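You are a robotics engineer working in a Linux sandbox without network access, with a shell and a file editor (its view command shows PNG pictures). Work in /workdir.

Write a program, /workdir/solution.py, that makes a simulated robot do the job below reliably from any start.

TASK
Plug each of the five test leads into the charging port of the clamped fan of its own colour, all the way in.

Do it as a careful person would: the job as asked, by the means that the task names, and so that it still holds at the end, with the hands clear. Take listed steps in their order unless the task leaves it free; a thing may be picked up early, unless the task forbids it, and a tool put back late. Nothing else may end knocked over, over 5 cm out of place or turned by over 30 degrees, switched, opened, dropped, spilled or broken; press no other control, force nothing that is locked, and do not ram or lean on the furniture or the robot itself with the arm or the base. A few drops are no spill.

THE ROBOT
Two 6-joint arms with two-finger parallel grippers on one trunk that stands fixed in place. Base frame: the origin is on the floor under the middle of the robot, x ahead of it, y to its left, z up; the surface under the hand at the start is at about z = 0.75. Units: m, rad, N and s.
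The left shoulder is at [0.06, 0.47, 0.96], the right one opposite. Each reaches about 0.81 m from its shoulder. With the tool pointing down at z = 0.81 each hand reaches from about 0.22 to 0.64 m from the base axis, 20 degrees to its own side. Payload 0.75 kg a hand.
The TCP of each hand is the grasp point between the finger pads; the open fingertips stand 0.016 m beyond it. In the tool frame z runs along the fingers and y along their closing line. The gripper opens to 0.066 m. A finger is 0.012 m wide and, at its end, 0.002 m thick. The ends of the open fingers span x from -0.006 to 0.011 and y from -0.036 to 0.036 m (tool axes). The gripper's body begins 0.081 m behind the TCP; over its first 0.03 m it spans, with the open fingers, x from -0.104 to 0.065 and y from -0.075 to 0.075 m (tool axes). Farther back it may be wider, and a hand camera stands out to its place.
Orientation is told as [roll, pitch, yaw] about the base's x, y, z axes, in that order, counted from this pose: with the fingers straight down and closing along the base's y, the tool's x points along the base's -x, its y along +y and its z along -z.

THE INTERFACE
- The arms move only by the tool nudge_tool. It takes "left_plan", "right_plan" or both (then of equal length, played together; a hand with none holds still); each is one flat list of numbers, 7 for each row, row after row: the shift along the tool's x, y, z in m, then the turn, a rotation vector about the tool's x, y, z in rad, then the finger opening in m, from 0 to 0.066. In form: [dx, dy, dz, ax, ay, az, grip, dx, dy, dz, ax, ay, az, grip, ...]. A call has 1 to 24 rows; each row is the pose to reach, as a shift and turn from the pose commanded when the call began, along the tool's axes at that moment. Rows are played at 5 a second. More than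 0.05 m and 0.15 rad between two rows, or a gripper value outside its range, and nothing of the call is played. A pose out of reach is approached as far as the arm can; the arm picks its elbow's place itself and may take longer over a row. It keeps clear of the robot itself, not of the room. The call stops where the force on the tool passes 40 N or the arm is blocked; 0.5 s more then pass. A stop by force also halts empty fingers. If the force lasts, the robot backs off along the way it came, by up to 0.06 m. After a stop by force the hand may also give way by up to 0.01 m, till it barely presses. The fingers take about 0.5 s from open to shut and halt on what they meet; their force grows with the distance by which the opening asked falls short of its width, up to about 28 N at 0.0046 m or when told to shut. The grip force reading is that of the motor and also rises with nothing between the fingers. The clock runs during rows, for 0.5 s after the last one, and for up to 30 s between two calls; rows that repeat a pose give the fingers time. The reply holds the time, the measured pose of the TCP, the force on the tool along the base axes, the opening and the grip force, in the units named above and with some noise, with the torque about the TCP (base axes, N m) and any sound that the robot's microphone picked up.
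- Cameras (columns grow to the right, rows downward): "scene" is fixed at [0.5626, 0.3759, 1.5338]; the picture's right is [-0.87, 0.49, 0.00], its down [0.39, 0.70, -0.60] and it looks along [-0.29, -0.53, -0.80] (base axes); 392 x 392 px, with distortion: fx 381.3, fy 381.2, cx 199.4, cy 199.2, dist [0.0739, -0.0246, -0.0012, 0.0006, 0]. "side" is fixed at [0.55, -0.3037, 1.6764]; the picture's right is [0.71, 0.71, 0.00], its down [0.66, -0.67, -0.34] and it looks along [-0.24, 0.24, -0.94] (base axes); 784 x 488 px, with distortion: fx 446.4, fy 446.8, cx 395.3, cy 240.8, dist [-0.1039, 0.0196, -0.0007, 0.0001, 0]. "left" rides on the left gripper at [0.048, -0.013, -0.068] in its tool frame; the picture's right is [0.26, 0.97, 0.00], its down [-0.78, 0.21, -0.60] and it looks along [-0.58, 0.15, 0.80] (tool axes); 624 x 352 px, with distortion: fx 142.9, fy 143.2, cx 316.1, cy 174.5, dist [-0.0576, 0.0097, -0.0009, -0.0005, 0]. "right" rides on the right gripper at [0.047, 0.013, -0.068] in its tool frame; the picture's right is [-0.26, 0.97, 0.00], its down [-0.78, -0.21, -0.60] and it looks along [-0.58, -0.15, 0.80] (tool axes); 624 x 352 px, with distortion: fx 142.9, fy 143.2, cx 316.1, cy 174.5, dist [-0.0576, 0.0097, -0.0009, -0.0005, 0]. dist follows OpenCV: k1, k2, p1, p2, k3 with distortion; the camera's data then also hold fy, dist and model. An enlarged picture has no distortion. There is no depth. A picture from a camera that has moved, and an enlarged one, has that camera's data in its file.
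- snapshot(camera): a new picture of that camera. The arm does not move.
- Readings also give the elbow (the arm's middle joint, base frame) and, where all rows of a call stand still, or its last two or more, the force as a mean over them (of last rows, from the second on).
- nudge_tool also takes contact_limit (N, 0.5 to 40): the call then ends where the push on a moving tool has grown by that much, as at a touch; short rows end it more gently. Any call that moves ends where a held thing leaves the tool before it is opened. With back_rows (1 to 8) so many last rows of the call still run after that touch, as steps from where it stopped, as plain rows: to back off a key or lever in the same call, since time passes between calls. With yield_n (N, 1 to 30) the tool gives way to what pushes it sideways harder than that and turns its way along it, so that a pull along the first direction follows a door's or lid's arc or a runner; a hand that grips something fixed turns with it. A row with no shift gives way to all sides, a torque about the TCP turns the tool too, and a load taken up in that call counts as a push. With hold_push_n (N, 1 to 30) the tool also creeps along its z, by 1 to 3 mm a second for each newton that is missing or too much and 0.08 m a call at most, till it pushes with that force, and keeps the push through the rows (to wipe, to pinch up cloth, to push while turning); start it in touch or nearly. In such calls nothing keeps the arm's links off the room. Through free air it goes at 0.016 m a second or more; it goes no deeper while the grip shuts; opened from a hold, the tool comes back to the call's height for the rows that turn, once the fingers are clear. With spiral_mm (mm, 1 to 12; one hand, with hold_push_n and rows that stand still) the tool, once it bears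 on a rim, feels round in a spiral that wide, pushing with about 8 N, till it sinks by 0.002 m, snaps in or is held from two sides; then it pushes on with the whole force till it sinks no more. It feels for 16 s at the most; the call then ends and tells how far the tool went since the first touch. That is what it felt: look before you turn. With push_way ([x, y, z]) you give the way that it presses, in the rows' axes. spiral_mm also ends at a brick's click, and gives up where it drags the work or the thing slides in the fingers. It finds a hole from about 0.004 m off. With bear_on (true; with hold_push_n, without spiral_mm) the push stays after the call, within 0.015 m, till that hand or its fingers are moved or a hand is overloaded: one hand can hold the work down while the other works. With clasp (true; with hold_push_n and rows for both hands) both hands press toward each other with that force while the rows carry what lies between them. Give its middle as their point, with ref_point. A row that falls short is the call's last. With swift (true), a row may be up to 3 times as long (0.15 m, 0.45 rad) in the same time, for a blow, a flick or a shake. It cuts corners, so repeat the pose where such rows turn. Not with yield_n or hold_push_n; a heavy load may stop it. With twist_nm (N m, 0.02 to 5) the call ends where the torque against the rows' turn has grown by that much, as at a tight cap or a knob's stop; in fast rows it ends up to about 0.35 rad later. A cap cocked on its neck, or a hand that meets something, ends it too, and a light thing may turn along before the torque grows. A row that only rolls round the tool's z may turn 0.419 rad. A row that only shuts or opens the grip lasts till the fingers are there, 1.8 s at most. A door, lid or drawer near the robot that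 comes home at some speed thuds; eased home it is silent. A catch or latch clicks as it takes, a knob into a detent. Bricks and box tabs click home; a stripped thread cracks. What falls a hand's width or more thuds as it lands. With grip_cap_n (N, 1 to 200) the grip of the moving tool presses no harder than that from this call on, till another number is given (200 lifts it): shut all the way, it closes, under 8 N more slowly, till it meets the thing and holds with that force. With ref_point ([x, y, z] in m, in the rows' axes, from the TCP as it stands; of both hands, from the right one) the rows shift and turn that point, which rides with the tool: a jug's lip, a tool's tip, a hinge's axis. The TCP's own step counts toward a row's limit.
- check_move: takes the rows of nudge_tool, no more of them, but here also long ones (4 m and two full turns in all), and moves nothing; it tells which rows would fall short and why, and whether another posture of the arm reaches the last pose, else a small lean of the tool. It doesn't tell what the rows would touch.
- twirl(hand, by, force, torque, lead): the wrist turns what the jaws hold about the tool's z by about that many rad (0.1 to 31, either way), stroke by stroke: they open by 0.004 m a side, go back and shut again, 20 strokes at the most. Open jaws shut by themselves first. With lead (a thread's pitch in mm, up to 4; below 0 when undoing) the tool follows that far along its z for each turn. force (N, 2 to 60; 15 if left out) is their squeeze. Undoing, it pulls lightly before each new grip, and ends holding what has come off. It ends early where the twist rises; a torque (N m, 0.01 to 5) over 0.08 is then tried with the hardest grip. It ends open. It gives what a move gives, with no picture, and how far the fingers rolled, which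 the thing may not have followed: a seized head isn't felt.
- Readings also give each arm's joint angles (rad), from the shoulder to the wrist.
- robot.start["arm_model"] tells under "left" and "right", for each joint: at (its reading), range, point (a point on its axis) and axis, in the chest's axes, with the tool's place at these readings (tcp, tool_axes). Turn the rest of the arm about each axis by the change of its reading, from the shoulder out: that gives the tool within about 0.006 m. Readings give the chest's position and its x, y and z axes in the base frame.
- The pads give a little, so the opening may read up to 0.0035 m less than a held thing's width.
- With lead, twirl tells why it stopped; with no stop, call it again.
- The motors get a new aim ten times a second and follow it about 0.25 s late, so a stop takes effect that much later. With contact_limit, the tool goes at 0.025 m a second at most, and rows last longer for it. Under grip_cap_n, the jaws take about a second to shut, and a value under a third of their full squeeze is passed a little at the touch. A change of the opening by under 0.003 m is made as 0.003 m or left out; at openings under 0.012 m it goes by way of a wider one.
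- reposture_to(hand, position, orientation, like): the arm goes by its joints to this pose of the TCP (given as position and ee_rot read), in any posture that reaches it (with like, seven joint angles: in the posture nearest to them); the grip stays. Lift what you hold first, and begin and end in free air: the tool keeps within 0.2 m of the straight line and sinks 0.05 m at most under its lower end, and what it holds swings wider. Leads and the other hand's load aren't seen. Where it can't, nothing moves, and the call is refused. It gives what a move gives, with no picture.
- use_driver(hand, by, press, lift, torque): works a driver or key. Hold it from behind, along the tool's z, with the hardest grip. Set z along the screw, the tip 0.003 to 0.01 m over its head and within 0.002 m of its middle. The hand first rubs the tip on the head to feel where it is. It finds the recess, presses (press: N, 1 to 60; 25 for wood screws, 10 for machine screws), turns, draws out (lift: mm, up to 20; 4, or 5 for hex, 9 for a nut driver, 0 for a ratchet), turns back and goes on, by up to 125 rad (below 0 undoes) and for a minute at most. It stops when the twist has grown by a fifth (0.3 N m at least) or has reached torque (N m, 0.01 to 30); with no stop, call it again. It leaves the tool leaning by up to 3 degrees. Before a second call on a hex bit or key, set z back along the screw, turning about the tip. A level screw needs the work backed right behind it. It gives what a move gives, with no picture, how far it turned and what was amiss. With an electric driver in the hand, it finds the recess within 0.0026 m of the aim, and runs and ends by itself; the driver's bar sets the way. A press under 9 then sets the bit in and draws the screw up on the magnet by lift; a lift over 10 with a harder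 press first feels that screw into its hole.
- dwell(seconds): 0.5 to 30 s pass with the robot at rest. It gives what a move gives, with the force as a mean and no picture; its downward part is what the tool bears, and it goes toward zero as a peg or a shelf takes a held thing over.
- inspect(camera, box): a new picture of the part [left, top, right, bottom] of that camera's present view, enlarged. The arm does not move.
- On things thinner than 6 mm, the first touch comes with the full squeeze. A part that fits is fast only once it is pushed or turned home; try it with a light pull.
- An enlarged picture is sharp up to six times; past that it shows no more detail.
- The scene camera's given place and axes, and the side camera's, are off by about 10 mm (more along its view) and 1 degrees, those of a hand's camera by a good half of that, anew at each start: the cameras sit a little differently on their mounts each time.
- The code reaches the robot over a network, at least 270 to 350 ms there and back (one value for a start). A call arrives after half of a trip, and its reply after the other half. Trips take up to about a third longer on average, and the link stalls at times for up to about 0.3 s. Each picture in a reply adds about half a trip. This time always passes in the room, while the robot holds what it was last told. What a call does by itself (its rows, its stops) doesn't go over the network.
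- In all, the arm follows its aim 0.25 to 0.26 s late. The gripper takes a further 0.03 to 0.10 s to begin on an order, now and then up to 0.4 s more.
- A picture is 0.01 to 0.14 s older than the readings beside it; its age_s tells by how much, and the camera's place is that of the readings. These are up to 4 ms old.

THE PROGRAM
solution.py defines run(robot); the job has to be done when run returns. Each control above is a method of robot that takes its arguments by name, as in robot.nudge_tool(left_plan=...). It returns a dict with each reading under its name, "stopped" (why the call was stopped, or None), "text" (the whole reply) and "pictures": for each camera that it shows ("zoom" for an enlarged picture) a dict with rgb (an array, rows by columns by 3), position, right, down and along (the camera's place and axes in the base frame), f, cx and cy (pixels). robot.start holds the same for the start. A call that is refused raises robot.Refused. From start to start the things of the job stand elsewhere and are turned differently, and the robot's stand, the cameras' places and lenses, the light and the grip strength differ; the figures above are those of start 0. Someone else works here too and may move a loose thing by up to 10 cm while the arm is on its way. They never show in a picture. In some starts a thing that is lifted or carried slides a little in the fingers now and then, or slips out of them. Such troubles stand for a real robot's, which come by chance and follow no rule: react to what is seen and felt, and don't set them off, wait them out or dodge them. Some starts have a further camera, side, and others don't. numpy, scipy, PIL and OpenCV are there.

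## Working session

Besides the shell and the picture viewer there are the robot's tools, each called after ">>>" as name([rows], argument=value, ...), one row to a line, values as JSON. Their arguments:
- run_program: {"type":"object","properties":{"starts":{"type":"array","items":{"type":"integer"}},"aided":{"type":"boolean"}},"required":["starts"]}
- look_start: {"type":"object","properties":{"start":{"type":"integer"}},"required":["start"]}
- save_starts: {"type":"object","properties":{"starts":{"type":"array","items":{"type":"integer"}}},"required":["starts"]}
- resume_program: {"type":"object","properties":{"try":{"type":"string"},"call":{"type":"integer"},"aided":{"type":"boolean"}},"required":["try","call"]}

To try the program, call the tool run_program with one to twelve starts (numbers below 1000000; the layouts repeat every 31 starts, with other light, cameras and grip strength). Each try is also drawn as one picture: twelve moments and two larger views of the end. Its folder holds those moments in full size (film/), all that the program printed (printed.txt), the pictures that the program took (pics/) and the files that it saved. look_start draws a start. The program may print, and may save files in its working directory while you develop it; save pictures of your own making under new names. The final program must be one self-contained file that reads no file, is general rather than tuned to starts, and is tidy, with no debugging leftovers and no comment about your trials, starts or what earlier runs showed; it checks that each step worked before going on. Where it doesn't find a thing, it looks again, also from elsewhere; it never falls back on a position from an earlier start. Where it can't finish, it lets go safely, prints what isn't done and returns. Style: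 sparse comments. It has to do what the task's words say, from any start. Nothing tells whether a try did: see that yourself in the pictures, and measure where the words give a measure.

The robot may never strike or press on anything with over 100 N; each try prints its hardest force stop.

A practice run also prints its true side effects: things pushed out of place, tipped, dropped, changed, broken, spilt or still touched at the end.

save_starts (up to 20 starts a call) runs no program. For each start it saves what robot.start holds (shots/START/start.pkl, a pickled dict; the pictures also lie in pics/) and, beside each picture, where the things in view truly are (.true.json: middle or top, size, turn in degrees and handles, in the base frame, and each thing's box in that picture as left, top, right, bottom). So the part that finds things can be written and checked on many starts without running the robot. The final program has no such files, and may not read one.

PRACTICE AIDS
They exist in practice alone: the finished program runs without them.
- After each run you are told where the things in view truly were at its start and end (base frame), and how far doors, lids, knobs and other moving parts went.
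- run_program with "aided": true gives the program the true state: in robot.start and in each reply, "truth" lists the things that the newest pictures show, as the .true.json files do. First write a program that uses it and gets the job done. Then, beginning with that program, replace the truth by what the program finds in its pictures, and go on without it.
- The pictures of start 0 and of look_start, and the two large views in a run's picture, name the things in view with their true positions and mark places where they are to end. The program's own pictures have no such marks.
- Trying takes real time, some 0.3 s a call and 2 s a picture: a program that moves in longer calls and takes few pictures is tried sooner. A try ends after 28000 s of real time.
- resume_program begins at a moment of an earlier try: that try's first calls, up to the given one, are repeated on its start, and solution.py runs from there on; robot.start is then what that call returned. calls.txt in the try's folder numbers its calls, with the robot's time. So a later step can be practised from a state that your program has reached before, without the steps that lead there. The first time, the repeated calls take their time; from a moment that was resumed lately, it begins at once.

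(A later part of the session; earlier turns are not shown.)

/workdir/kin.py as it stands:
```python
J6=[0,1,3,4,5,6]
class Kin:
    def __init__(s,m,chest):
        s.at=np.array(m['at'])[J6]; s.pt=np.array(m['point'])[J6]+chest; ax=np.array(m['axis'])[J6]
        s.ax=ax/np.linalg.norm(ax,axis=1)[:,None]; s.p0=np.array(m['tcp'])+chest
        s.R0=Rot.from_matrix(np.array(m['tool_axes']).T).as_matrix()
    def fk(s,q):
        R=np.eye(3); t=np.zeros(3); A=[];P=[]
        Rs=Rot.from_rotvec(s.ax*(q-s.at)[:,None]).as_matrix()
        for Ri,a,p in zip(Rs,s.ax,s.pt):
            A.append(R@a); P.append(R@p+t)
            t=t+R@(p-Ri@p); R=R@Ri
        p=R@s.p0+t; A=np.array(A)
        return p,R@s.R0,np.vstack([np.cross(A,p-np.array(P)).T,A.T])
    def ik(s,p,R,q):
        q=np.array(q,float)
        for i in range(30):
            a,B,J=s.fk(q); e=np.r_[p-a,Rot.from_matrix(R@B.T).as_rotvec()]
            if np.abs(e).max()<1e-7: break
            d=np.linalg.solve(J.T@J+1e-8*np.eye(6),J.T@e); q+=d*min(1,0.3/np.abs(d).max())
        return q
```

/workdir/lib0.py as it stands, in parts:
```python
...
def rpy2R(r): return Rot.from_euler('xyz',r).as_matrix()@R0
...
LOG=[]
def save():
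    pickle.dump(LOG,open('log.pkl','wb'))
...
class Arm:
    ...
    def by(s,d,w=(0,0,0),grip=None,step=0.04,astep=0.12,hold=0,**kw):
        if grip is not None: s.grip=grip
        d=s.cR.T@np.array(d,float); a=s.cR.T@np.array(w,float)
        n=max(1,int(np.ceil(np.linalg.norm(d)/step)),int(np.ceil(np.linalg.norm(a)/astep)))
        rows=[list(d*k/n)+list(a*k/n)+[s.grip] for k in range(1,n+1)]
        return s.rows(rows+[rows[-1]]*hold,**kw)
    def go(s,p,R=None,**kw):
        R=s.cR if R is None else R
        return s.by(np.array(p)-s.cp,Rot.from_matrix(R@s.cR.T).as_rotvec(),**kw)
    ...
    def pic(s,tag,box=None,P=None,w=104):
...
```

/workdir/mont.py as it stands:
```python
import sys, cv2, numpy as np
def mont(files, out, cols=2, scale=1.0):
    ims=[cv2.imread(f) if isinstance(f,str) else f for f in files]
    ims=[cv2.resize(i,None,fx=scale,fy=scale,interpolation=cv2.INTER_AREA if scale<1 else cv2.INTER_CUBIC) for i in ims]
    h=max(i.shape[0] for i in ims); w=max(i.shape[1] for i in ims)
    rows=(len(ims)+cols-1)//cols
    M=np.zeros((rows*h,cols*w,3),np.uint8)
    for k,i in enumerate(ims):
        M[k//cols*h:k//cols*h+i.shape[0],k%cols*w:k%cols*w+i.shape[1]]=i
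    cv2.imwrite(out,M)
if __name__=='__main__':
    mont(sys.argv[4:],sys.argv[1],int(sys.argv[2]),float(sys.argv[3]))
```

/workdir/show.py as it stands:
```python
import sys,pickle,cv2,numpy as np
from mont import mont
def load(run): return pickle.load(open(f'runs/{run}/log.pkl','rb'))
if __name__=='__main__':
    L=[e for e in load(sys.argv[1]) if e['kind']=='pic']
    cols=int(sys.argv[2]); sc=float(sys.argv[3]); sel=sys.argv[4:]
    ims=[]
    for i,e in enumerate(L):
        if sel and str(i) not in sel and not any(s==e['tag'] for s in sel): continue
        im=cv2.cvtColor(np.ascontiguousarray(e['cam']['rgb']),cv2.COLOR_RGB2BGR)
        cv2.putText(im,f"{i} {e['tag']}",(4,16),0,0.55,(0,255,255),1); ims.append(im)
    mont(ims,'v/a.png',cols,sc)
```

View /workdir/v/a.png

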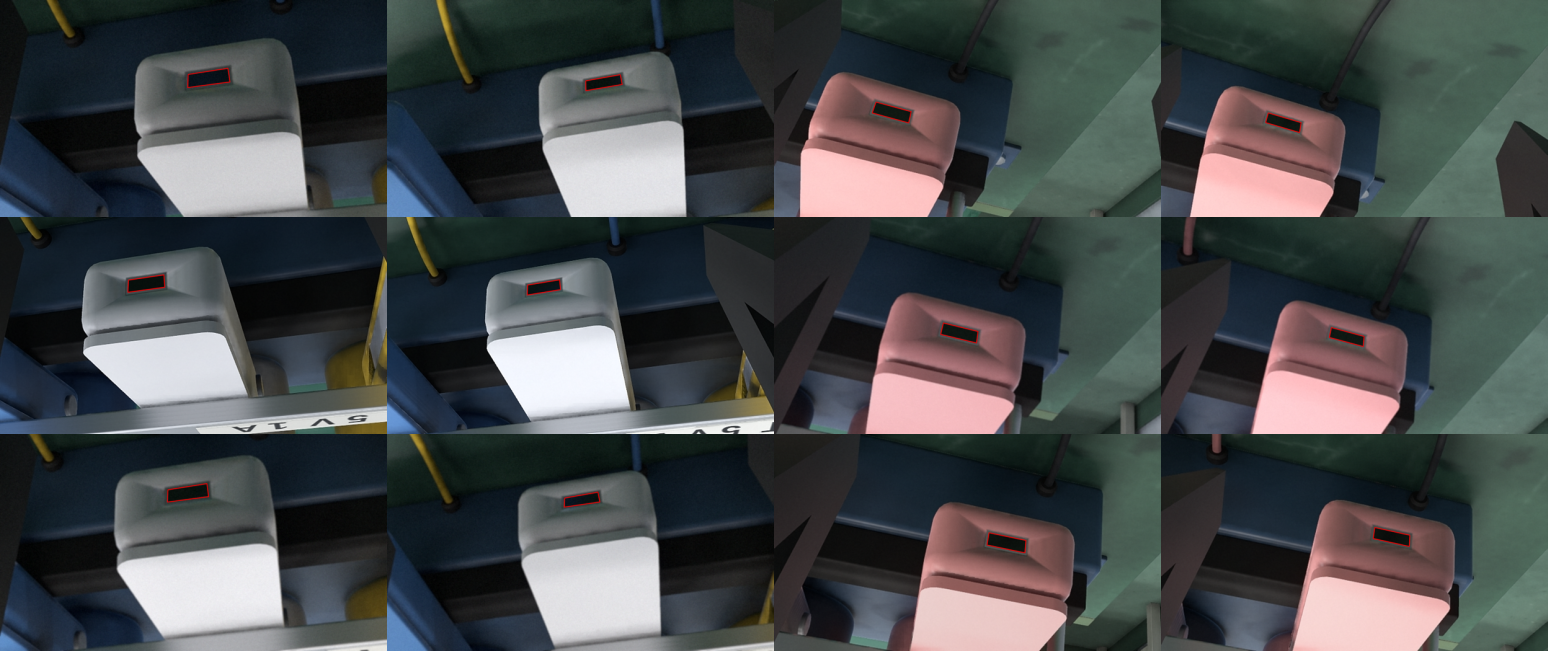

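```bash
cd /workdir
cat lib0.py kin.py > solution.py; cat >> solution.py <<'E'
def run(robot):
    LOG.append(dict(kind='start',r={k:v for k,v in robot.start.items() if k!='pictures'}))
    G=np.array(sorted([t['corners'][0] for t in robot.start['truth'] if 'lead' in t['name']],key=lambda p:p[1]))
    Ar={s:Arm(robot,s) for s in ('left','right')}
    Ar['left'].go([0.3,0.36,1.05])
    for side,sg in (('right',-1),('left',1)):
        A=Ar[side]
        A.go([0.40,sg*0.05,1.0],rpy2R([0,-0.35,0]),hold=2); A.pic('over')
        A.go([0.36,sg*0.08,0.93],rpy2R([0,-0.1,0]),hold=2); A.pic('over2')
        A.go([0.33,sg*0.42,0.93],rpy2R([0,-0.1,0]),hold=1)
        for w in (0.066,0.04,0.02):
            A.by([0,0,0],grip=w,hold=3); A.pic('fing',box=[244-sg*12-12,125,400-sg*12-12,213])
        A.go([0.3,sg*0.36,1.05],rpy2R([0,0,0]),grip=0.066)
    save()
E
```

```text
(no output)
```

>>> run_program(starts=[0,1,2,3,4,5,6,7,8,9,10,11], aided=true)

```text
start 0: the program ran to its end; ended at 36 s after 25 calls; force stops 0; side effects: none; picture: runs/013_start0/film.png
truly, at the start (base frame, m): black test lead middle [0.352, 0.086, 0.753]; black plug middle [0.348, 0.068, 0.754], turned -86.0 degrees; pink test lead middle [0.351, -0.006, 0.753]; pink plug middle [0.348, -0.033, 0.754], turned -86.0 degrees; white test lead middle [0.351, -0.095, 0.753]; white plug middle [0.348, -0.134, 0.754], turned -94.0 degrees; blue test lead middle [0.355, -0.18, 0.753]; blue plug middle [0.36, -0.218, 0.754], turned -90.0 degrees; yellow test lead middle [0.359, -0.237, 0.753]; yellow plug middle [0.376, -0.251, 0.754], turned -93.0 degrees
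truly, at the end (base frame, m): black test lead middle [0.352, 0.086, 0.753]; black plug middle [0.348, 0.068, 0.754], turned -86.0 degrees; pink test lead middle [0.351, -0.006, 0.753]; pink plug middle [0.348, -0.033, 0.754], turned -86.0 degrees; white test lead middle [0.351, -0.095, 0.753]; white plug middle [0.348, -0.134, 0.754], turned -94.0 degrees; blue test lead middle [0.355, -0.18, 0.753]; blue plug middle [0.36, -0.218, 0.754], turned -90.0 degrees; yellow test lead middle [0.359, -0.237, 0.753]; yellow plug middle [0.376, -0.251, 0.754], turned -93.0 degrees

start 1: the program ran to its end; ended at 37 s after 25 calls; force stops 0; side effects: none; picture: runs/013_start1/film.png
truly, at the start (base frame, m): black test lead middle [0.306, 0.114, 0.753]; black plug middle [0.315, 0.078, 0.754], turned -89.0 degrees; pink test lead middle [0.314, 0.054, 0.753]; pink plug middle [0.34, 0.047, 0.754], turned -84.0 degrees; white test lead middle [0.305, -0.041, 0.753]; white plug middle [0.313, -0.068, 0.754], turned -84.0 degrees; blue test lead middle [0.297, -0.122, 0.753]; blue plug middle [0.279, -0.158, 0.754], turned -89.0 degrees; yellow test lead middle [0.313, -0.184, 0.753]; yellow plug middle [0.336, -0.195, 0.754], turned -90.0 degrees
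truly, at the end (base frame, m): black test lead middle [0.306, 0.114, 0.753]; black plug middle [0.315, 0.078, 0.754], turned -89.0 degrees; pink test lead middle [0.314, 0.054, 0.753]; pink plug middle [0.34, 0.047, 0.754], turned -84.0 degrees; white test lead middle [0.305, -0.041, 0.753]; white plug middle [0.313, -0.068, 0.754], turned -84.0 degrees; blue test lead middle [0.297, -0.122, 0.753]; blue plug middle [0.279, -0.158, 0.754], turned -89.0 degrees; yellow test lead middle [0.313, -0.184, 0.753]; yellow plug middle [0.336, -0.195, 0.754], turned -90.0 degrees

start 2: the program ran to its end; ended at 37 s after 25 calls; force stops 0; side effects: none; picture: runs/013_start2/film.png
truly, at the start (base frame, m): black test lead middle [0.348, 0.163, 0.753]; black plug middle [0.333, 0.122, 0.754], turned -92.0 degrees; pink test lead middle [0.364, 0.099, 0.753]; pink plug middle [0.391, 0.093, 0.754], turned -91.0 degrees; white test lead middle [0.347, 0.015, 0.753]; white plug middle [0.327, -0.016, 0.754], turned -90.0 degrees; blue test lead middle [0.351, -0.059, 0.753]; blue plug middle [0.346, -0.089, 0.754], turned -95.0 degrees; yellow test lead middle [0.348, -0.14, 0.753]; yellow plug middle [0.334, -0.172, 0.754], turned -96.0 degrees
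truly, at the end (base frame, m): black test lead middle [0.348, 0.163, 0.753]; black plug middle [0.333, 0.122, 0.754], turned -92.0 degrees; pink test lead middle [0.364, 0.099, 0.753]; pink plug middle [0.391, 0.093, 0.754], turned -91.0 degrees; white test lead middle [0.347, 0.015, 0.753]; white plug middle [0.327, -0.016, 0.754], turned -90.0 degrees; blue test lead middle [0.351, -0.059, 0.753]; blue plug middle [0.346, -0.089, 0.754], turned -95.0 degrees; yellow test lead middle [0.348, -0.14, 0.753]; yellow plug middle [0.334, -0.172, 0.754], turned -96.0 degrees

start 3: the program ran to its end; ended at 35 s after 25 calls; force stops 0; side effects: none; picture: runs/013_start3/film.png
truly, at the start (base frame, m): black test lead middle [0.413, 0.131, 0.753]; black plug middle [0.436, 0.109, 0.754], turned -90.0 degrees; pink test lead middle [0.41, 0.054, 0.753]; pink plug middle [0.427, 0.033, 0.754], turned -91.0 degrees; white test lead middle [0.397, -0.018, 0.753]; white plug middle [0.37, -0.034, 0.754], turned -88.0 degrees; blue test lead middle [0.4, -0.119, 0.753]; blue plug middle [0.391, -0.157, 0.754], turned -96.0 degrees; yellow test lead middle [0.402, -0.197, 0.753]; yellow plug middle [0.403, -0.225, 0.754], turned -87.0 degrees
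truly, at the end (base frame, m): black test lead middle [0.413, 0.131, 0.753]; black plug middle [0.436, 0.109, 0.754], turned -90.0 degrees; pink test lead middle [0.41, 0.054, 0.753]; pink plug middle [0.427, 0.033, 0.754], turned -91.0 degrees; white test lead middle [0.397, -0.018, 0.753]; white plug middle [0.37, -0.034, 0.754], turned -88.0 degrees; blue test lead middle [0.4, -0.119, 0.753]; blue plug middle [0.391, -0.157, 0.754], turned -96.0 degrees; yellow test lead middle [0.402, -0.197, 0.753]; yellow plug middle [0.403, -0.225, 0.754], turned -87.0 degrees

start 4: the program ran to its end; ended at 37 s after 25 calls; force stops 0; side effects: none; picture: runs/013_start4/film.png
truly, at the start (base frame, m): black test lead middle [0.401, 0.178, 0.753]; black plug middle [0.397, 0.153, 0.754], turned -87.0 degrees; pink test lead middle [0.409, 0.112, 0.753]; pink plug middle [0.419, 0.093, 0.754], turned -94.0 degrees; white test lead middle [0.411, 0.025, 0.753]; white plug middle [0.43, 0.001, 0.754], turned -95.0 degrees; blue test lead middle [0.415, -0.077, 0.753]; blue plug middle [0.444, -0.113, 0.754], turned -95.0 degrees; yellow test lead middle [0.412, -0.147, 0.753]; yellow plug middle [0.434, -0.167, 0.754], turned -84.0 degrees
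truly, at the end (base frame, m): black test lead middle [0.401, 0.178, 0.753]; black plug middle [0.397, 0.153, 0.754], turned -87.0 degrees; pink test lead middle [0.409, 0.112, 0.753]; pink plug middle [0.419, 0.093, 0.754], turned -94.0 degrees; white test lead middle [0.411, 0.025, 0.753]; white plug middle [0.43, 0.001, 0.754], turned -95.0 degrees; blue test lead middle [0.415, -0.077, 0.753]; blue plug middle [0.444, -0.113, 0.754], turned -95.0 degrees; yellow test lead middle [0.412, -0.147, 0.753]; yellow plug middle [0.434, -0.167, 0.754], turned -84.0 degrees

start 5: the program ran to its end; ended at 35 s after 25 calls; force stops 0; side effects: none; picture: runs/013_start5/film.png
truly, at the start (base frame, m): black test lead middle [0.398, 0.222, 0.753]; black plug middle [0.384, 0.189, 0.754], turned -91.0 degrees; pink test lead middle [0.4, 0.162, 0.753]; pink plug middle [0.386, 0.141, 0.754], turned -95.0 degrees; white test lead middle [0.398, 0.066, 0.753]; white plug middle [0.385, 0.033, 0.754], turned -94.0 degrees; blue test lead middle [0.401, -0.006, 0.753]; blue plug middle [0.394, -0.029, 0.754], turned -90.0 degrees; yellow test lead middle [0.412, -0.113, 0.753]; yellow plug middle [0.434, -0.142, 0.754], turned -83.0 degrees
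truly, at the end (base frame, m): black test lead middle [0.398, 0.222, 0.753]; black plug middle [0.384, 0.189, 0.754], turned -91.0 degrees; pink test lead middle [0.4, 0.162, 0.753]; pink plug middle [0.386, 0.141, 0.754], turned -95.0 degrees; white test lead middle [0.398, 0.066, 0.753]; white plug middle [0.385, 0.033, 0.754], turned -94.0 degrees; blue test lead middle [0.401, -0.006, 0.753]; blue plug middle [0.394, -0.029, 0.754], turned -90.0 degrees; yellow test lead middle [0.412, -0.113, 0.753]; yellow plug middle [0.434, -0.142, 0.754], turned -83.0 degrees

start 6: the program ran to its end; ended at 36 s after 25 calls; force stops 0; side effects: none; picture: runs/013_start6/film.png
truly, at the start (base frame, m): black test lead middle [0.356, 0.219, 0.753]; black plug middle [0.366, 0.188, 0.754], turned -91.0 degrees; pink test lead middle [0.351, 0.161, 0.753]; pink plug middle [0.342, 0.137, 0.754], turned -97.0 degrees; white test lead middle [0.348, 0.082, 0.753]; white plug middle [0.326, 0.061, 0.754], turned -94.0 degrees; blue test lead middle [0.368, -0.033, 0.753]; blue plug middle [0.4, -0.062, 0.754], turned -85.0 degrees; yellow test lead middle [0.347, -0.107, 0.753]; yellow plug middle [0.331, -0.142, 0.754], turned -83.0 degrees
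truly, at the end (base frame, m): black test lead middle [0.356, 0.219, 0.753]; black plug middle [0.366, 0.188, 0.754], turned -91.0 degrees; pink test lead middle [0.351, 0.161, 0.753]; pink plug middle [0.342, 0.137, 0.754], turned -97.0 degrees; white test lead middle [0.348, 0.082, 0.753]; white plug middle [0.326, 0.061, 0.754], turned -94.0 degrees; blue test lead middle [0.368, -0.033, 0.753]; blue plug middle [0.4, -0.062, 0.754], turned -85.0 degrees; yellow test lead middle [0.347, -0.107, 0.753]; yellow plug middle [0.331, -0.142, 0.754], turned -83.0 degrees

start 7: the program ran to its end; ended at 35 s after 25 calls; force stops 0; side effects: none; picture: runs/013_start7/film.png
truly, at the start (base frame, m): black test lead middle [0.297, 0.117, 0.753]; black plug middle [0.276, 0.078, 0.754], turned -93.0 degrees; pink test lead middle [0.31, 0.045, 0.753]; pink plug middle [0.329, 0.021, 0.754], turned -89.0 degrees; white test lead middle [0.313, -0.02, 0.753]; white plug middle [0.333, -0.037, 0.754], turned -89.0 degrees; blue test lead middle [0.302, -0.112, 0.753]; blue plug middle [0.302, -0.139, 0.754], turned -92.0 degrees; yellow test lead middle [0.317, -0.229, 0.753]; yellow plug middle [0.345, -0.27, 0.754], turned -86.0 degrees
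truly, at the end (base frame, m): black test lead middle [0.297, 0.117, 0.753]; black plug middle [0.276, 0.078, 0.754], turned -93.0 degrees; pink test lead middle [0.31, 0.045, 0.753]; pink plug middle [0.329, 0.021, 0.754], turned -89.0 degrees; white test lead middle [0.313, -0.02, 0.753]; white plug middle [0.333, -0.037, 0.754], turned -89.0 degrees; blue test lead middle [0.302, -0.112, 0.753]; blue plug middle [0.302, -0.139, 0.754], turned -92.0 degrees; yellow test lead middle [0.317, -0.229, 0.753]; yellow plug middle [0.345, -0.27, 0.754], turned -86.0 degrees

start 8: the program ran to its end; ended at 37 s after 25 calls; force stops 0; side effects: none; picture: runs/013_start8/film.png
truly, at the start (base frame, m): black test lead middle [0.352, 0.166, 0.753]; black plug middle [0.353, 0.131, 0.754], turned -89.0 degrees; pink test lead middle [0.347, 0.106, 0.753]; pink plug middle [0.323, 0.088, 0.754], turned -83.0 degrees; white test lead middle [0.348, 0.011, 0.753]; white plug middle [0.335, -0.017, 0.754], turned -82.0 degrees; blue test lead middle [0.346, -0.066, 0.753]; blue plug middle [0.322, -0.093, 0.754], turned -83.0 degrees; yellow test lead middle [0.354, -0.15, 0.753]; yellow plug middle [0.361, -0.179, 0.754], turned -88.0 degrees
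truly, at the end (base frame, m): black test lead middle [0.352, 0.166, 0.753]; black plug middle [0.353, 0.131, 0.754], turned -89.0 degrees; pink test lead middle [0.347, 0.106, 0.753]; pink plug middle [0.323, 0.088, 0.754], turned -83.0 degrees; white test lead middle [0.348, 0.011, 0.753]; white plug middle [0.335, -0.017, 0.754], turned -82.0 degrees; blue test lead middle [0.346, -0.066, 0.753]; blue plug middle [0.322, -0.093, 0.754], turned -83.0 degrees; yellow test lead middle [0.354, -0.15, 0.753]; yellow plug middle [0.361, -0.179, 0.754], turned -88.0 degrees

start 9: the program ran to its end; ended at 35 s after 25 calls; force stops 0; side effects: none; picture: runs/013_start9/film.png
truly, at the start (base frame, m): black test lead middle [0.363, 0.166, 0.753]; black plug middle [0.389, 0.137, 0.754], turned -89.0 degrees; pink test lead middle [0.361, 0.097, 0.753]; pink plug middle [0.38, 0.069, 0.754], turned -94.0 degrees; white test lead middle [0.353, 0.021, 0.753]; white plug middle [0.355, -0.005, 0.754], turned -93.0 degrees; blue test lead middle [0.368, -0.045, 0.753]; blue plug middle [0.391, -0.062, 0.754], turned -91.0 degrees; yellow test lead middle [0.367, -0.122, 0.753]; yellow plug middle [0.391, -0.142, 0.754], turned -96.0 degrees
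truly, at the end (base frame, m): black test lead middle [0.363, 0.166, 0.753]; black plug middle [0.389, 0.137, 0.754], turned -89.0 degrees; pink test lead middle [0.361, 0.097, 0.753]; pink plug middle [0.38, 0.069, 0.754], turned -94.0 degrees; white test lead middle [0.353, 0.021, 0.753]; white plug middle [0.355, -0.005, 0.754], turned -93.0 degrees; blue test lead middle [0.368, -0.045, 0.753]; blue plug middle [0.391, -0.062, 0.754], turned -91.0 degrees; yellow test lead middle [0.367, -0.122, 0.753]; yellow plug middle [0.391, -0.142, 0.754], turned -96.0 degrees

start 10: the program ran to its end; ended at 34 s after 25 calls; force stops 0; side effects: none; picture: runs/013_start10/film.png
truly, at the start (base frame, m): black test lead middle [0.356, 0.212, 0.753]; black plug middle [0.365, 0.172, 0.754], turned -95.0 degrees; pink test lead middle [0.346, 0.152, 0.753]; pink plug middle [0.32, 0.129, 0.754], turned -87.0 degrees; white test lead middle [0.366, 0.051, 0.753]; white plug middle [0.396, 0.023, 0.754], turned -86.0 degrees; blue test lead middle [0.364, -0.034, 0.753]; blue plug middle [0.389, -0.069, 0.754], turned -90.0 degrees; yellow test lead middle [0.349, -0.089, 0.753]; yellow plug middle [0.34, -0.117, 0.754], turned -95.0 degrees
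truly, at the end (base frame, m): black test lead middle [0.356, 0.212, 0.753]; black plug middle [0.365, 0.172, 0.754], turned -95.0 degrees; pink test lead middle [0.346, 0.152, 0.753]; pink plug middle [0.32, 0.129, 0.754], turned -87.0 degrees; white test lead middle [0.366, 0.051, 0.753]; white plug middle [0.396, 0.023, 0.754], turned -86.0 degrees; blue test lead middle [0.364, -0.034, 0.753]; blue plug middle [0.389, -0.069, 0.754], turned -90.0 degrees; yellow test lead middle [0.349, -0.089, 0.753]; yellow plug middle [0.34, -0.117, 0.754], turned -95.0 degrees

start 11: the program ran to its end; ended at 38 s after 25 calls; force stops 0; side effects: none; picture: runs/013_start11/film.png
truly, at the start (base frame, m): black test lead middle [0.35, 0.174, 0.753]; black plug middle [0.344, 0.145, 0.754], turned -88.0 degrees; pink test lead middle [0.347, 0.093, 0.753]; pink plug middle [0.327, 0.064, 0.754], turned -86.0 degrees; white test lead middle [0.352, 0.017, 0.753]; white plug middle [0.352, -0.015, 0.754], turned -95.0 degrees; blue test lead middle [0.357, -0.07, 0.753]; blue plug middle [0.37, -0.103, 0.754], turned -95.0 degrees; yellow test lead middle [0.354, -0.132, 0.753]; yellow plug middle [0.355, -0.148, 0.754], turned -85.0 degrees
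truly, at the end (base frame, m): black test lead middle [0.35, 0.174, 0.753]; black plug middle [0.344, 0.145, 0.754], turned -88.0 degrees; pink test lead middle [0.347, 0.093, 0.753]; pink plug middle [0.327, 0.064, 0.754], turned -86.0 degrees; white test lead middle [0.352, 0.017, 0.753]; white plug middle [0.352, -0.015, 0.754], turned -95.0 degrees; blue test lead middle [0.357, -0.07, 0.753]; blue plug middle [0.37, -0.103, 0.754], turned -95.0 degrees; yellow test lead middle [0.354, -0.132, 0.753]; yellow plug middle [0.355, -0.148, 0.754], turned -85.0 degrees
```

```bash
cd /workdir
python3 - <<'E'
from show import *
ims=[]
for s in (0,1,7,10):
    L=[e for e in load(f'013_start{s}') if e['kind']=='pic']
    for i in (2,4,7,9): ims.append(cv2.cvtColor(L[i]['cam']['rgb'],cv2.COLOR_RGB2BGR))
for s in (0,5):
    L=[e for e in load(f'013_start{s}') if e['kind']=='pic']
    for i in (0,1,5,6): ims.append(cv2.cvtColor(L[i]['cam']['rgb'],cv2.COLOR_RGB2BGR))
mont(ims,'v/a.png',4,0.64)
im=cv2.cvtColor([e for e in load('013_start0') if e['kind']=='pic'][2]['cam']['rgb'],cv2.COLOR_RGB2BGR)
im2=cv2.cvtColor([e for e in load('013_start0') if e['kind']=='pic'][4]['cam']['rgb'],cv2.COLOR_RGB2BGR)
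mont([(255*(i/255.)**0.5).astype(np.uint8) for i in (im,im2)],'v/b.png',2,1.25)
E
```

```text
(no output)
```

View /workdir/v/a.png

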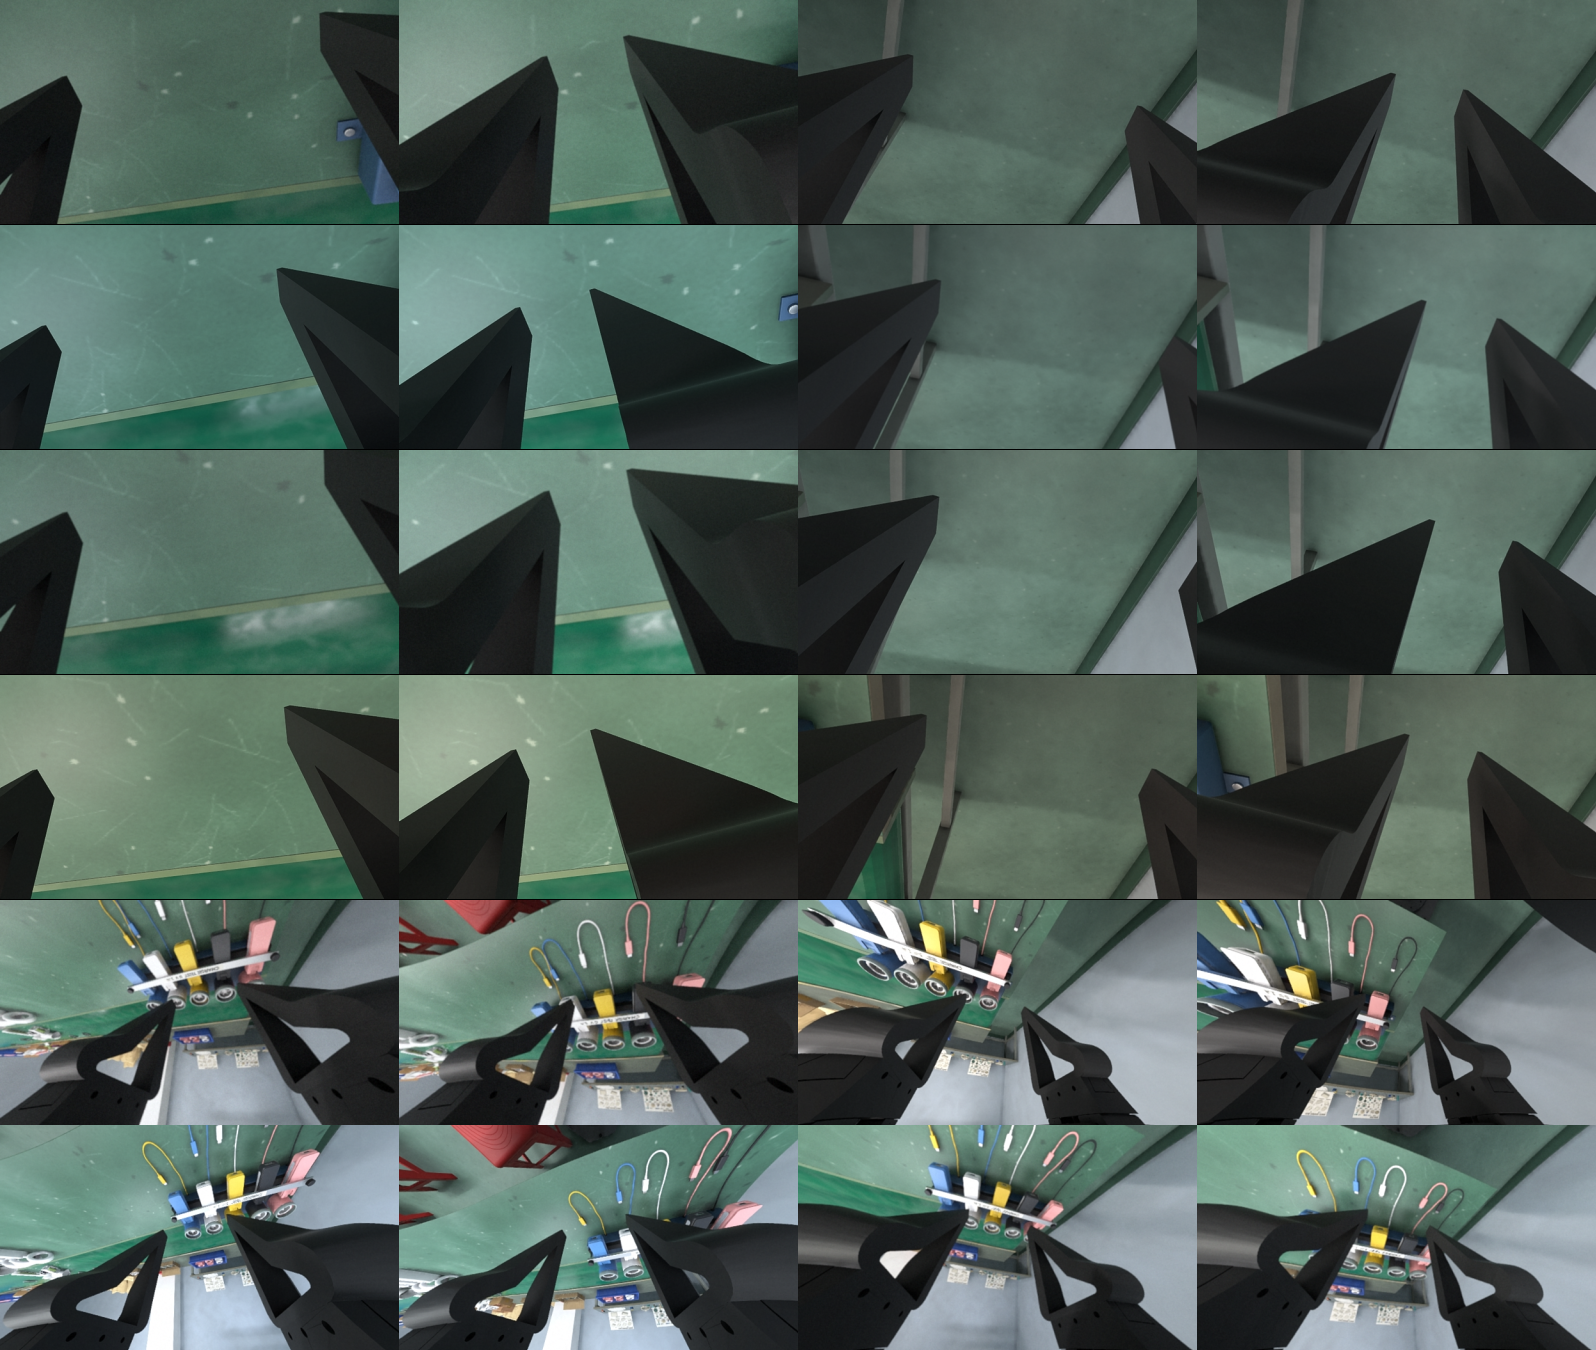

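View /workdir/v/b.png

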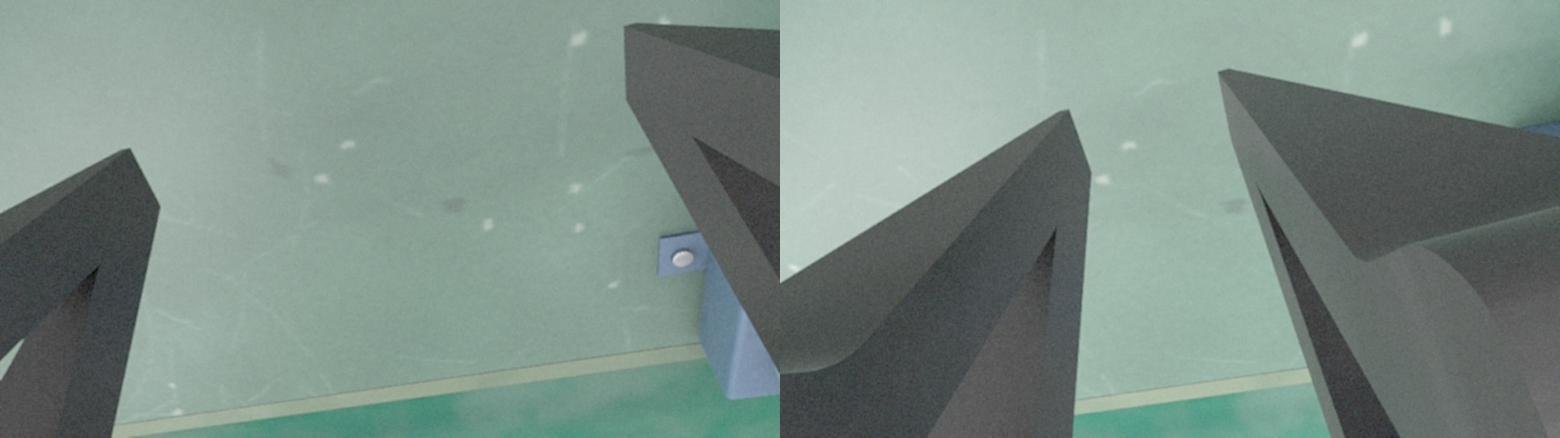

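```bash
cd /workdir; mkdir -p src; cat > src/a_geom.py <<'E'
"""Plugs five coloured test leads into the charging ports of the clamped fans of the same colour."""
import itertools

import cv2
import numpy as np
from scipy.optimize import least_squares, linear_sum_assignment
from scipy.spatial.transform import Rotation

X, Y, Z = np.eye(3)
FINGERS_DOWN = np.diag([-1.0, 1.0, -1.0])


# ---------------------------------------------------------------- geometry

def turn(vector):
    return cv2.Rodrigues(np.asarray(vector, float))[0]


def pose(rotation=np.eye(3), position=(0, 0, 0)):
    T = np.eye(4)
    T[:3, :3], T[:3, 3] = rotation, position
    return T


def twist(v):
    return pose(turn(v[3:6]), v[:3])


def inverse(T):
    return pose(T[:3, :3].T, -T[:3, :3].T @ T[:3, 3])


def apply(T, points):
    return np.asarray(points, float) @ T[:3, :3].T + T[:3, 3]


def difference(A, B):
    """Shift and turn, in base axes, from pose A to pose B."""
    return np.r_[B[:3, 3] - A[:3, 3], Rotation.from_matrix(B[:3, :3] @ A[:3, :3].T).as_rotvec()]


def moved(T, step):
    return pose(turn(step[3:6]) @ T[:3, :3] if len(step) > 3 else T[:3, :3], T[:3, 3] + step[:3])


def heading(T):
    return np.arctan2(T[1, 0], T[0, 0])


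def norm(v):
    return float(np.linalg.norm(v))


class View:
    """A picture, its lens, and the camera's pose as the motors read it."""

    def __init__(self, picture):
        self.rgb = np.asarray(picture["rgb"], np.float32)
        self.f = np.array([picture["f"], picture.get("fy", picture["f"])], float)
        self.c = np.array([picture["cx"], picture["cy"]], float)
        self.dist = picture.get("dist")
        axes = np.array([picture["right"], picture["down"], picture["along"]], float).T
        self.read = pose(Rotation.from_matrix(axes).as_matrix(), picture["position"])
        self.size = np.array(self.rgb.shape[1::-1])

    def project(self, points):
        """Pixels of points given in the camera's frame."""
        xy = points[..., :2] / np.maximum(points[..., 2:], 1e-4)
        if self.dist is not None:
            k1, k2, p1, p2 = self.dist[:4]
            x, y = xy[..., 0], xy[..., 1]
            r2 = np.minimum(x * x + y * y, 9.0)
            k = 1 + k1 * r2 + k2 * r2 * r2
            xy = np.stack([x * k + 2 * p1 * x * y + p2 * (r2 + 2 * x * x),
                           y * k + p1 * (r2 + 2 * y * y) + 2 * p2 * x * y], -1)
        return xy * self.f + self.c

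    def holds(self, uv, margin=0):
        return np.all((uv >= margin) & (uv <= self.size - 1 - margin), -1)

    def sample(self, uv, image=None):
        uv = np.asarray(uv, np.float32)
        return cv2.remap(self.rgb if image is None else image, uv[..., 0], uv[..., 1], cv2.INTER_LINEAR,
                         borderMode=cv2.BORDER_REPLICATE)


def hull(uv):
    return cv2.convexHull(uv.astype(np.float32), returnPoints=False).ravel()


def depth_in(polygon, uv):
    """How far each pixel lies inside a convex polygon; negative outside."""
    edges = np.roll(polygon, -1, 0) - polygon
    normals = np.stack([-edges[:, 1], edges[:, 0]], 1) / (np.linalg.norm(edges, axis=1)[:, None] + 1e-9)
    normals *= np.sign(((polygon.mean(0) - polygon) * normals).sum(1))[:, None]
    return (uv @ normals.T - (polygon * normals).sum(1)).min(-1)


def outline(view, corners, spacing):
    """Points along the silhouette of a convex solid: mixing weights of its corners, and outward normals."""
    uv = view.project(corners)
    ring = hull(uv)
    ends = np.roll(ring, -1)
    lengths = np.linalg.norm(uv[ends] - uv[ring], axis=1)
    stations = np.r_[0, np.cumsum(lengths)]
    along = np.arange(spacing / 2, stations[-1], spacing)
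    edge = np.searchsorted(stations, along) - 1
    share = (along - stations[edge]) / lengths[edge]
    a, b = ring[edge], ends[edge]
    share = share / corners[b, 2] / (share / corners[b, 2] + (1 - share) / corners[a, 2])
    weights = np.zeros((len(along), len(corners)))
    weights[np.arange(len(along)), a] = 1 - share
    weights[np.arange(len(along)), b] = share
    tangents = (uv[b] - uv[a]) / lengths[edge, None]
    normals = np.stack([tangents[:, 1], -tangents[:, 0]], 1)
    normals *= np.sign(((uv[a] - uv[ring].mean(0)) * normals).sum(1))[:, None]
    return weights, normals


def profiles(view, image, uv, normals, reach, width=2):
    """Image values along each normal at half-pixel steps, averaged a little along the edge."""
    offsets = np.arange(-reach, reach + 0.01, 0.5)
    line = uv[:, None] + offsets[:, None] * normals[:, None]
    tangents = normals[:, None, ::-1] * [1, -1]
    return offsets, np.mean([view.sample(line + t * tangents, image) for t in range(-width, width + 1)], 0)


def peaks(offsets, strength):
    """Sub-sample place and height of the highest value in each row."""
    rows = np.arange(len(strength))
    best = np.clip(strength.argmax(1), 1, len(offsets) - 2)
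    left, mid, right = (strength[rows, best + k] for k in (-1, 0, 1))
    shift = np.clip(0.5 * (left - right) / np.minimum(left - 2 * mid + right, -1e-9), -1, 1)
    return offsets[best] + shift * (offsets[1] - offsets[0]), mid
E
cat > fing.py <<'E'
exec(open('src/a_geom.py').read())
from show import load
from mont import mont
import pickle
np.set_printoptions(precision=4,suppress=True,linewidth=160)
def readpose(r,side): return pose(Rotation.from_euler('xyz',r[side+'_ee_rot']).as_matrix()@FINGERS_DOWN,r[side+'_position'])
def finger(m,w,s,L=0.03):
    xa,xb,zt,t,al,be,ga,y0=m
    P=np.array([[xa,0,zt],[xb,0,zt],[xa,t,zt],[xb,t,zt],[xa+al*L,0,zt-L],[xb-ga*L,0,zt-L],[xa+al*L,t+be*L,zt-L],[xb-ga*L,t+be*L,zt-L]])
    P[:,1]=s*(P[:,1]+w/2+y0); return P
m0=np.array([0.006,-0.006,0.016,0.0015,0.25,0.4,0.1,0])
D=[]
NOM={}
for side in ('left','right'):
    Ms=[]
    for s in range(12):
        for e in load(f'013_start{s}'):
            if e['kind']=='pic' and e['side']==side: Ms.append(inverse(readpose(e['r'],side))@View(e['cam']).read)
    Ms=np.array(Ms); NOM[side]=pose(Rotation.from_matrix(Ms[:,:3,:3]).mean().as_matrix(),Ms[:,:3,3].mean(0)); print(side,NOM[side],Ms[:,:3,3].std(0))
    for s in range(12):
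        D.append((s,side,[(View(e['cam']),e['r'][side+'_width']) for e in load(f'013_start{s}') if e['kind']=='pic' and e['side']==side and e['tag']=='fing']))
def cam(side,x): return inverse(moved(NOM[side],x))
def measure(side,x,m,views,reach):
    out=[]
    for v,w in views:
        g=cv2.GaussianBlur(np.sqrt(v.rgb[...,1]),(0,0),0.8)
        for s in (-1,1):
            P=finger(m,w,s); C=apply(cam(side,x),P); W,N=outline(v,C,4); uv=v.project(W@C)
            k=v.holds(uv,4)&((W@P)[:,2]>m[2]-0.022)
            if not k.any(): continue
            o,p=profiles(v,g,uv[k],N[k],reach); d,h=peaks(o,np.gradient(p,axis=1))
            out.append((v,w,s,W[k],N[k],uv[k]+d[:,None]*N[k]))
    return out
def resid(side,x,m,obs):
    T=cam(side,x)
    return np.concatenate([((v.project(apply(T,W@finger(m,w,s)))-uv)*N).sum(1) for v,w,s,W,N,uv in obs]+[x[:3]/0.004,x[3:]/0.007])
Xs=np.zeros((len(D),6)); m=m0.copy()
for reach in (60,40,20,8,4):
    O=[measure(d[1],x,m,d[2],reach) for d,x in zip(D,Xs)]
    def f(z): return np.concatenate([resid(d[1],x,z[:8],o) for d,x,o in zip(D,z[8:].reshape(-1,6),O)]+[[(z[2]-0.016)/1e-5,(z[0]-0.006)/1e-5,(z[0]-z[1]-0.012)/1e-3]])
    n=[len(resid(d[1],x,m,o)) for d,x,o in zip(D,Xs,O)]; import scipy.sparse as sp
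    S=sp.vstack([sp.hstack([np.ones((sum(n),8)),sp.block_diag([np.ones((k,6)) for k in n])]),np.ones((3,8+6*len(D)))])
    s=least_squares(f,np.r_[m,Xs.ravel()],jac_sparsity=S,loss='soft_l1',f_scale=max(0.5,reach/20),x_scale='jac',max_nfev=25)
    m=s.x[:8]; Xs=s.x[8:].reshape(-1,6); print(reach,m*1000,np.median(np.abs(s.fun)))
for side in ('left','right'):
    k=[i for i,d in enumerate(D) if d[1]==side]; print(side); print(np.c_[Xs[k,:3]*1000,np.degrees(Xs[k,3:])].round(1)); print('mean',Xs[k].mean(0)*1000)
pickle.dump((m,{(d[0],d[1]):moved(NOM[d[1]],x) for d,x in zip(D,Xs)},NOM),open('v/mounts.pkl','wb'))
ims=[]
for i in (0,12,13):
  for v,w in D[i][2][::2]:
    im=cv2.cvtColor((255*(v.rgb/255)**.6).astype(np.uint8),cv2.COLOR_RGB2BGR)
    for s in (-1,1):
        uv=v.project(apply(cam(D[i][1],Xs[i]),finger(m,w,s))); cv2.polylines(im,[np.round(uv[hull(uv)]*16).astype(np.int32)],True,(0,0,255),1,16,4); cv2.line(im,tuple(uv[0].astype(int)),tuple(uv[4].astype(int)),(0,255,255),1)
    ims.append(im)
mont(ims,'v/a.png',3,0.8)
E
time python3 fing.py
```

```text
left [[ 0.256  -0.7758 -0.5767  0.0477]
 [ 0.9667  0.2054  0.1528 -0.0125]
 [-0.0001 -0.5966  0.8025 -0.067 ]
 [ 0.      0.      0.      1.    ]] [0.0004 0.0005 0.0002]
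right [[-0.2562 -0.7757 -0.5767  0.0474]
 [ 0.9666 -0.2056 -0.1528  0.0126]
 [ 0.     -0.5966  0.8025 -0.0689]
 [ 0.      0.      0.      1.    ]] [0.0007 0.0008 0.0004]
60 [  6.0008  -4.1719  16.0003   2.4058 278.4407 249.7897 151.4917   0.71  ] 1.22608470942816
40 [  6.0003  -4.2656  16.0002   1.4593 267.1041 270.4769 131.3381   0.662 ] 0.5880435888511878
20 [  6.0001  -4.3166  16.0001   1.2417 251.049  326.0008 131.8531   0.5004] 0.4073332025445473
8 [  6.0001  -4.3362  16.       1.1987 244.1038 345.7921 133.4242   0.4577] 0.3560822013426087
4 [  6.0001  -4.3412  16.0001   1.1951 243.4516 347.4516 132.7702   0.4584] 0.3635526098474872
left
[[  8.    3.9  -8.3   0.    0.6   0.5]
 [  4.7  -2.1  -3.2   1.5   0.    0.5]
 [  2.   -0.6  -3.9   1.4   0.1  -0.1]
 [  4.8  -1.1 -14.9   1.4  -0.2   0.7]
 [  3.2  -2.5  -2.1   1.6   0.2   0.6]
 [ -1.4   2.3  -5.4   1.   -0.8  -0.4]
 [ -4.1   5.1   6.   -0.    0.1   0.2]
 [ -1.4  -3.1   5.1   1.8  -0.2   0.1]
 [ -2.6  -0.6  -8.5   1.3  -0.7   0.4]
 [ -6.2   0.1   9.6   1.   -0.8  -0. ]
 [  3.8   0.4  -9.4   0.    0.3   0. ]
 [ -1.5   3.1  -9.2   1.3  -1.1   0.5]]
mean [ 0.783   0.4249 -3.6824 17.627  -3.4672  4.4222]
right
[[-3.8 -3.4 -0.4 -0.1 -0.5 -0.1]
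 [ 2.6  4.6 -3.8 -1.4 -0.1 -0.4]
 [ 0.1 -0.5 -7.5 -0.5 -0.5  0.5]
 [-3.2 -0.5  5.3 -0.6 -0.2 -0.2]
 [ 0.1  0.6 -6.3 -0.4 -0.2 -0.8]
 [-1.   4.3  1.9 -1.6 -0.5 -0.9]
 [-1.6 -0.8  9.  -0.5 -0.1 -0.6]
 [-6.9 -5.4 -1.4 -0.5 -0.8  0.1]
 [-5.8 -4.7  0.7 -0.5 -1.1 -0.5]
 [-8.9 -0.  10.3 -0.8 -0.5 -0.3]
 [-1.7  3.3  1.1 -1.5 -0.5 -0.2]
 [-0.8 -5.9  5.7 -0.9  0.5 -0.5]]
mean [ -2.5698  -0.7008   1.2026 -13.3678  -6.5922  -5.6668]
real	1m39.635s
user	1m39.197s
sys	0m0.424s
```

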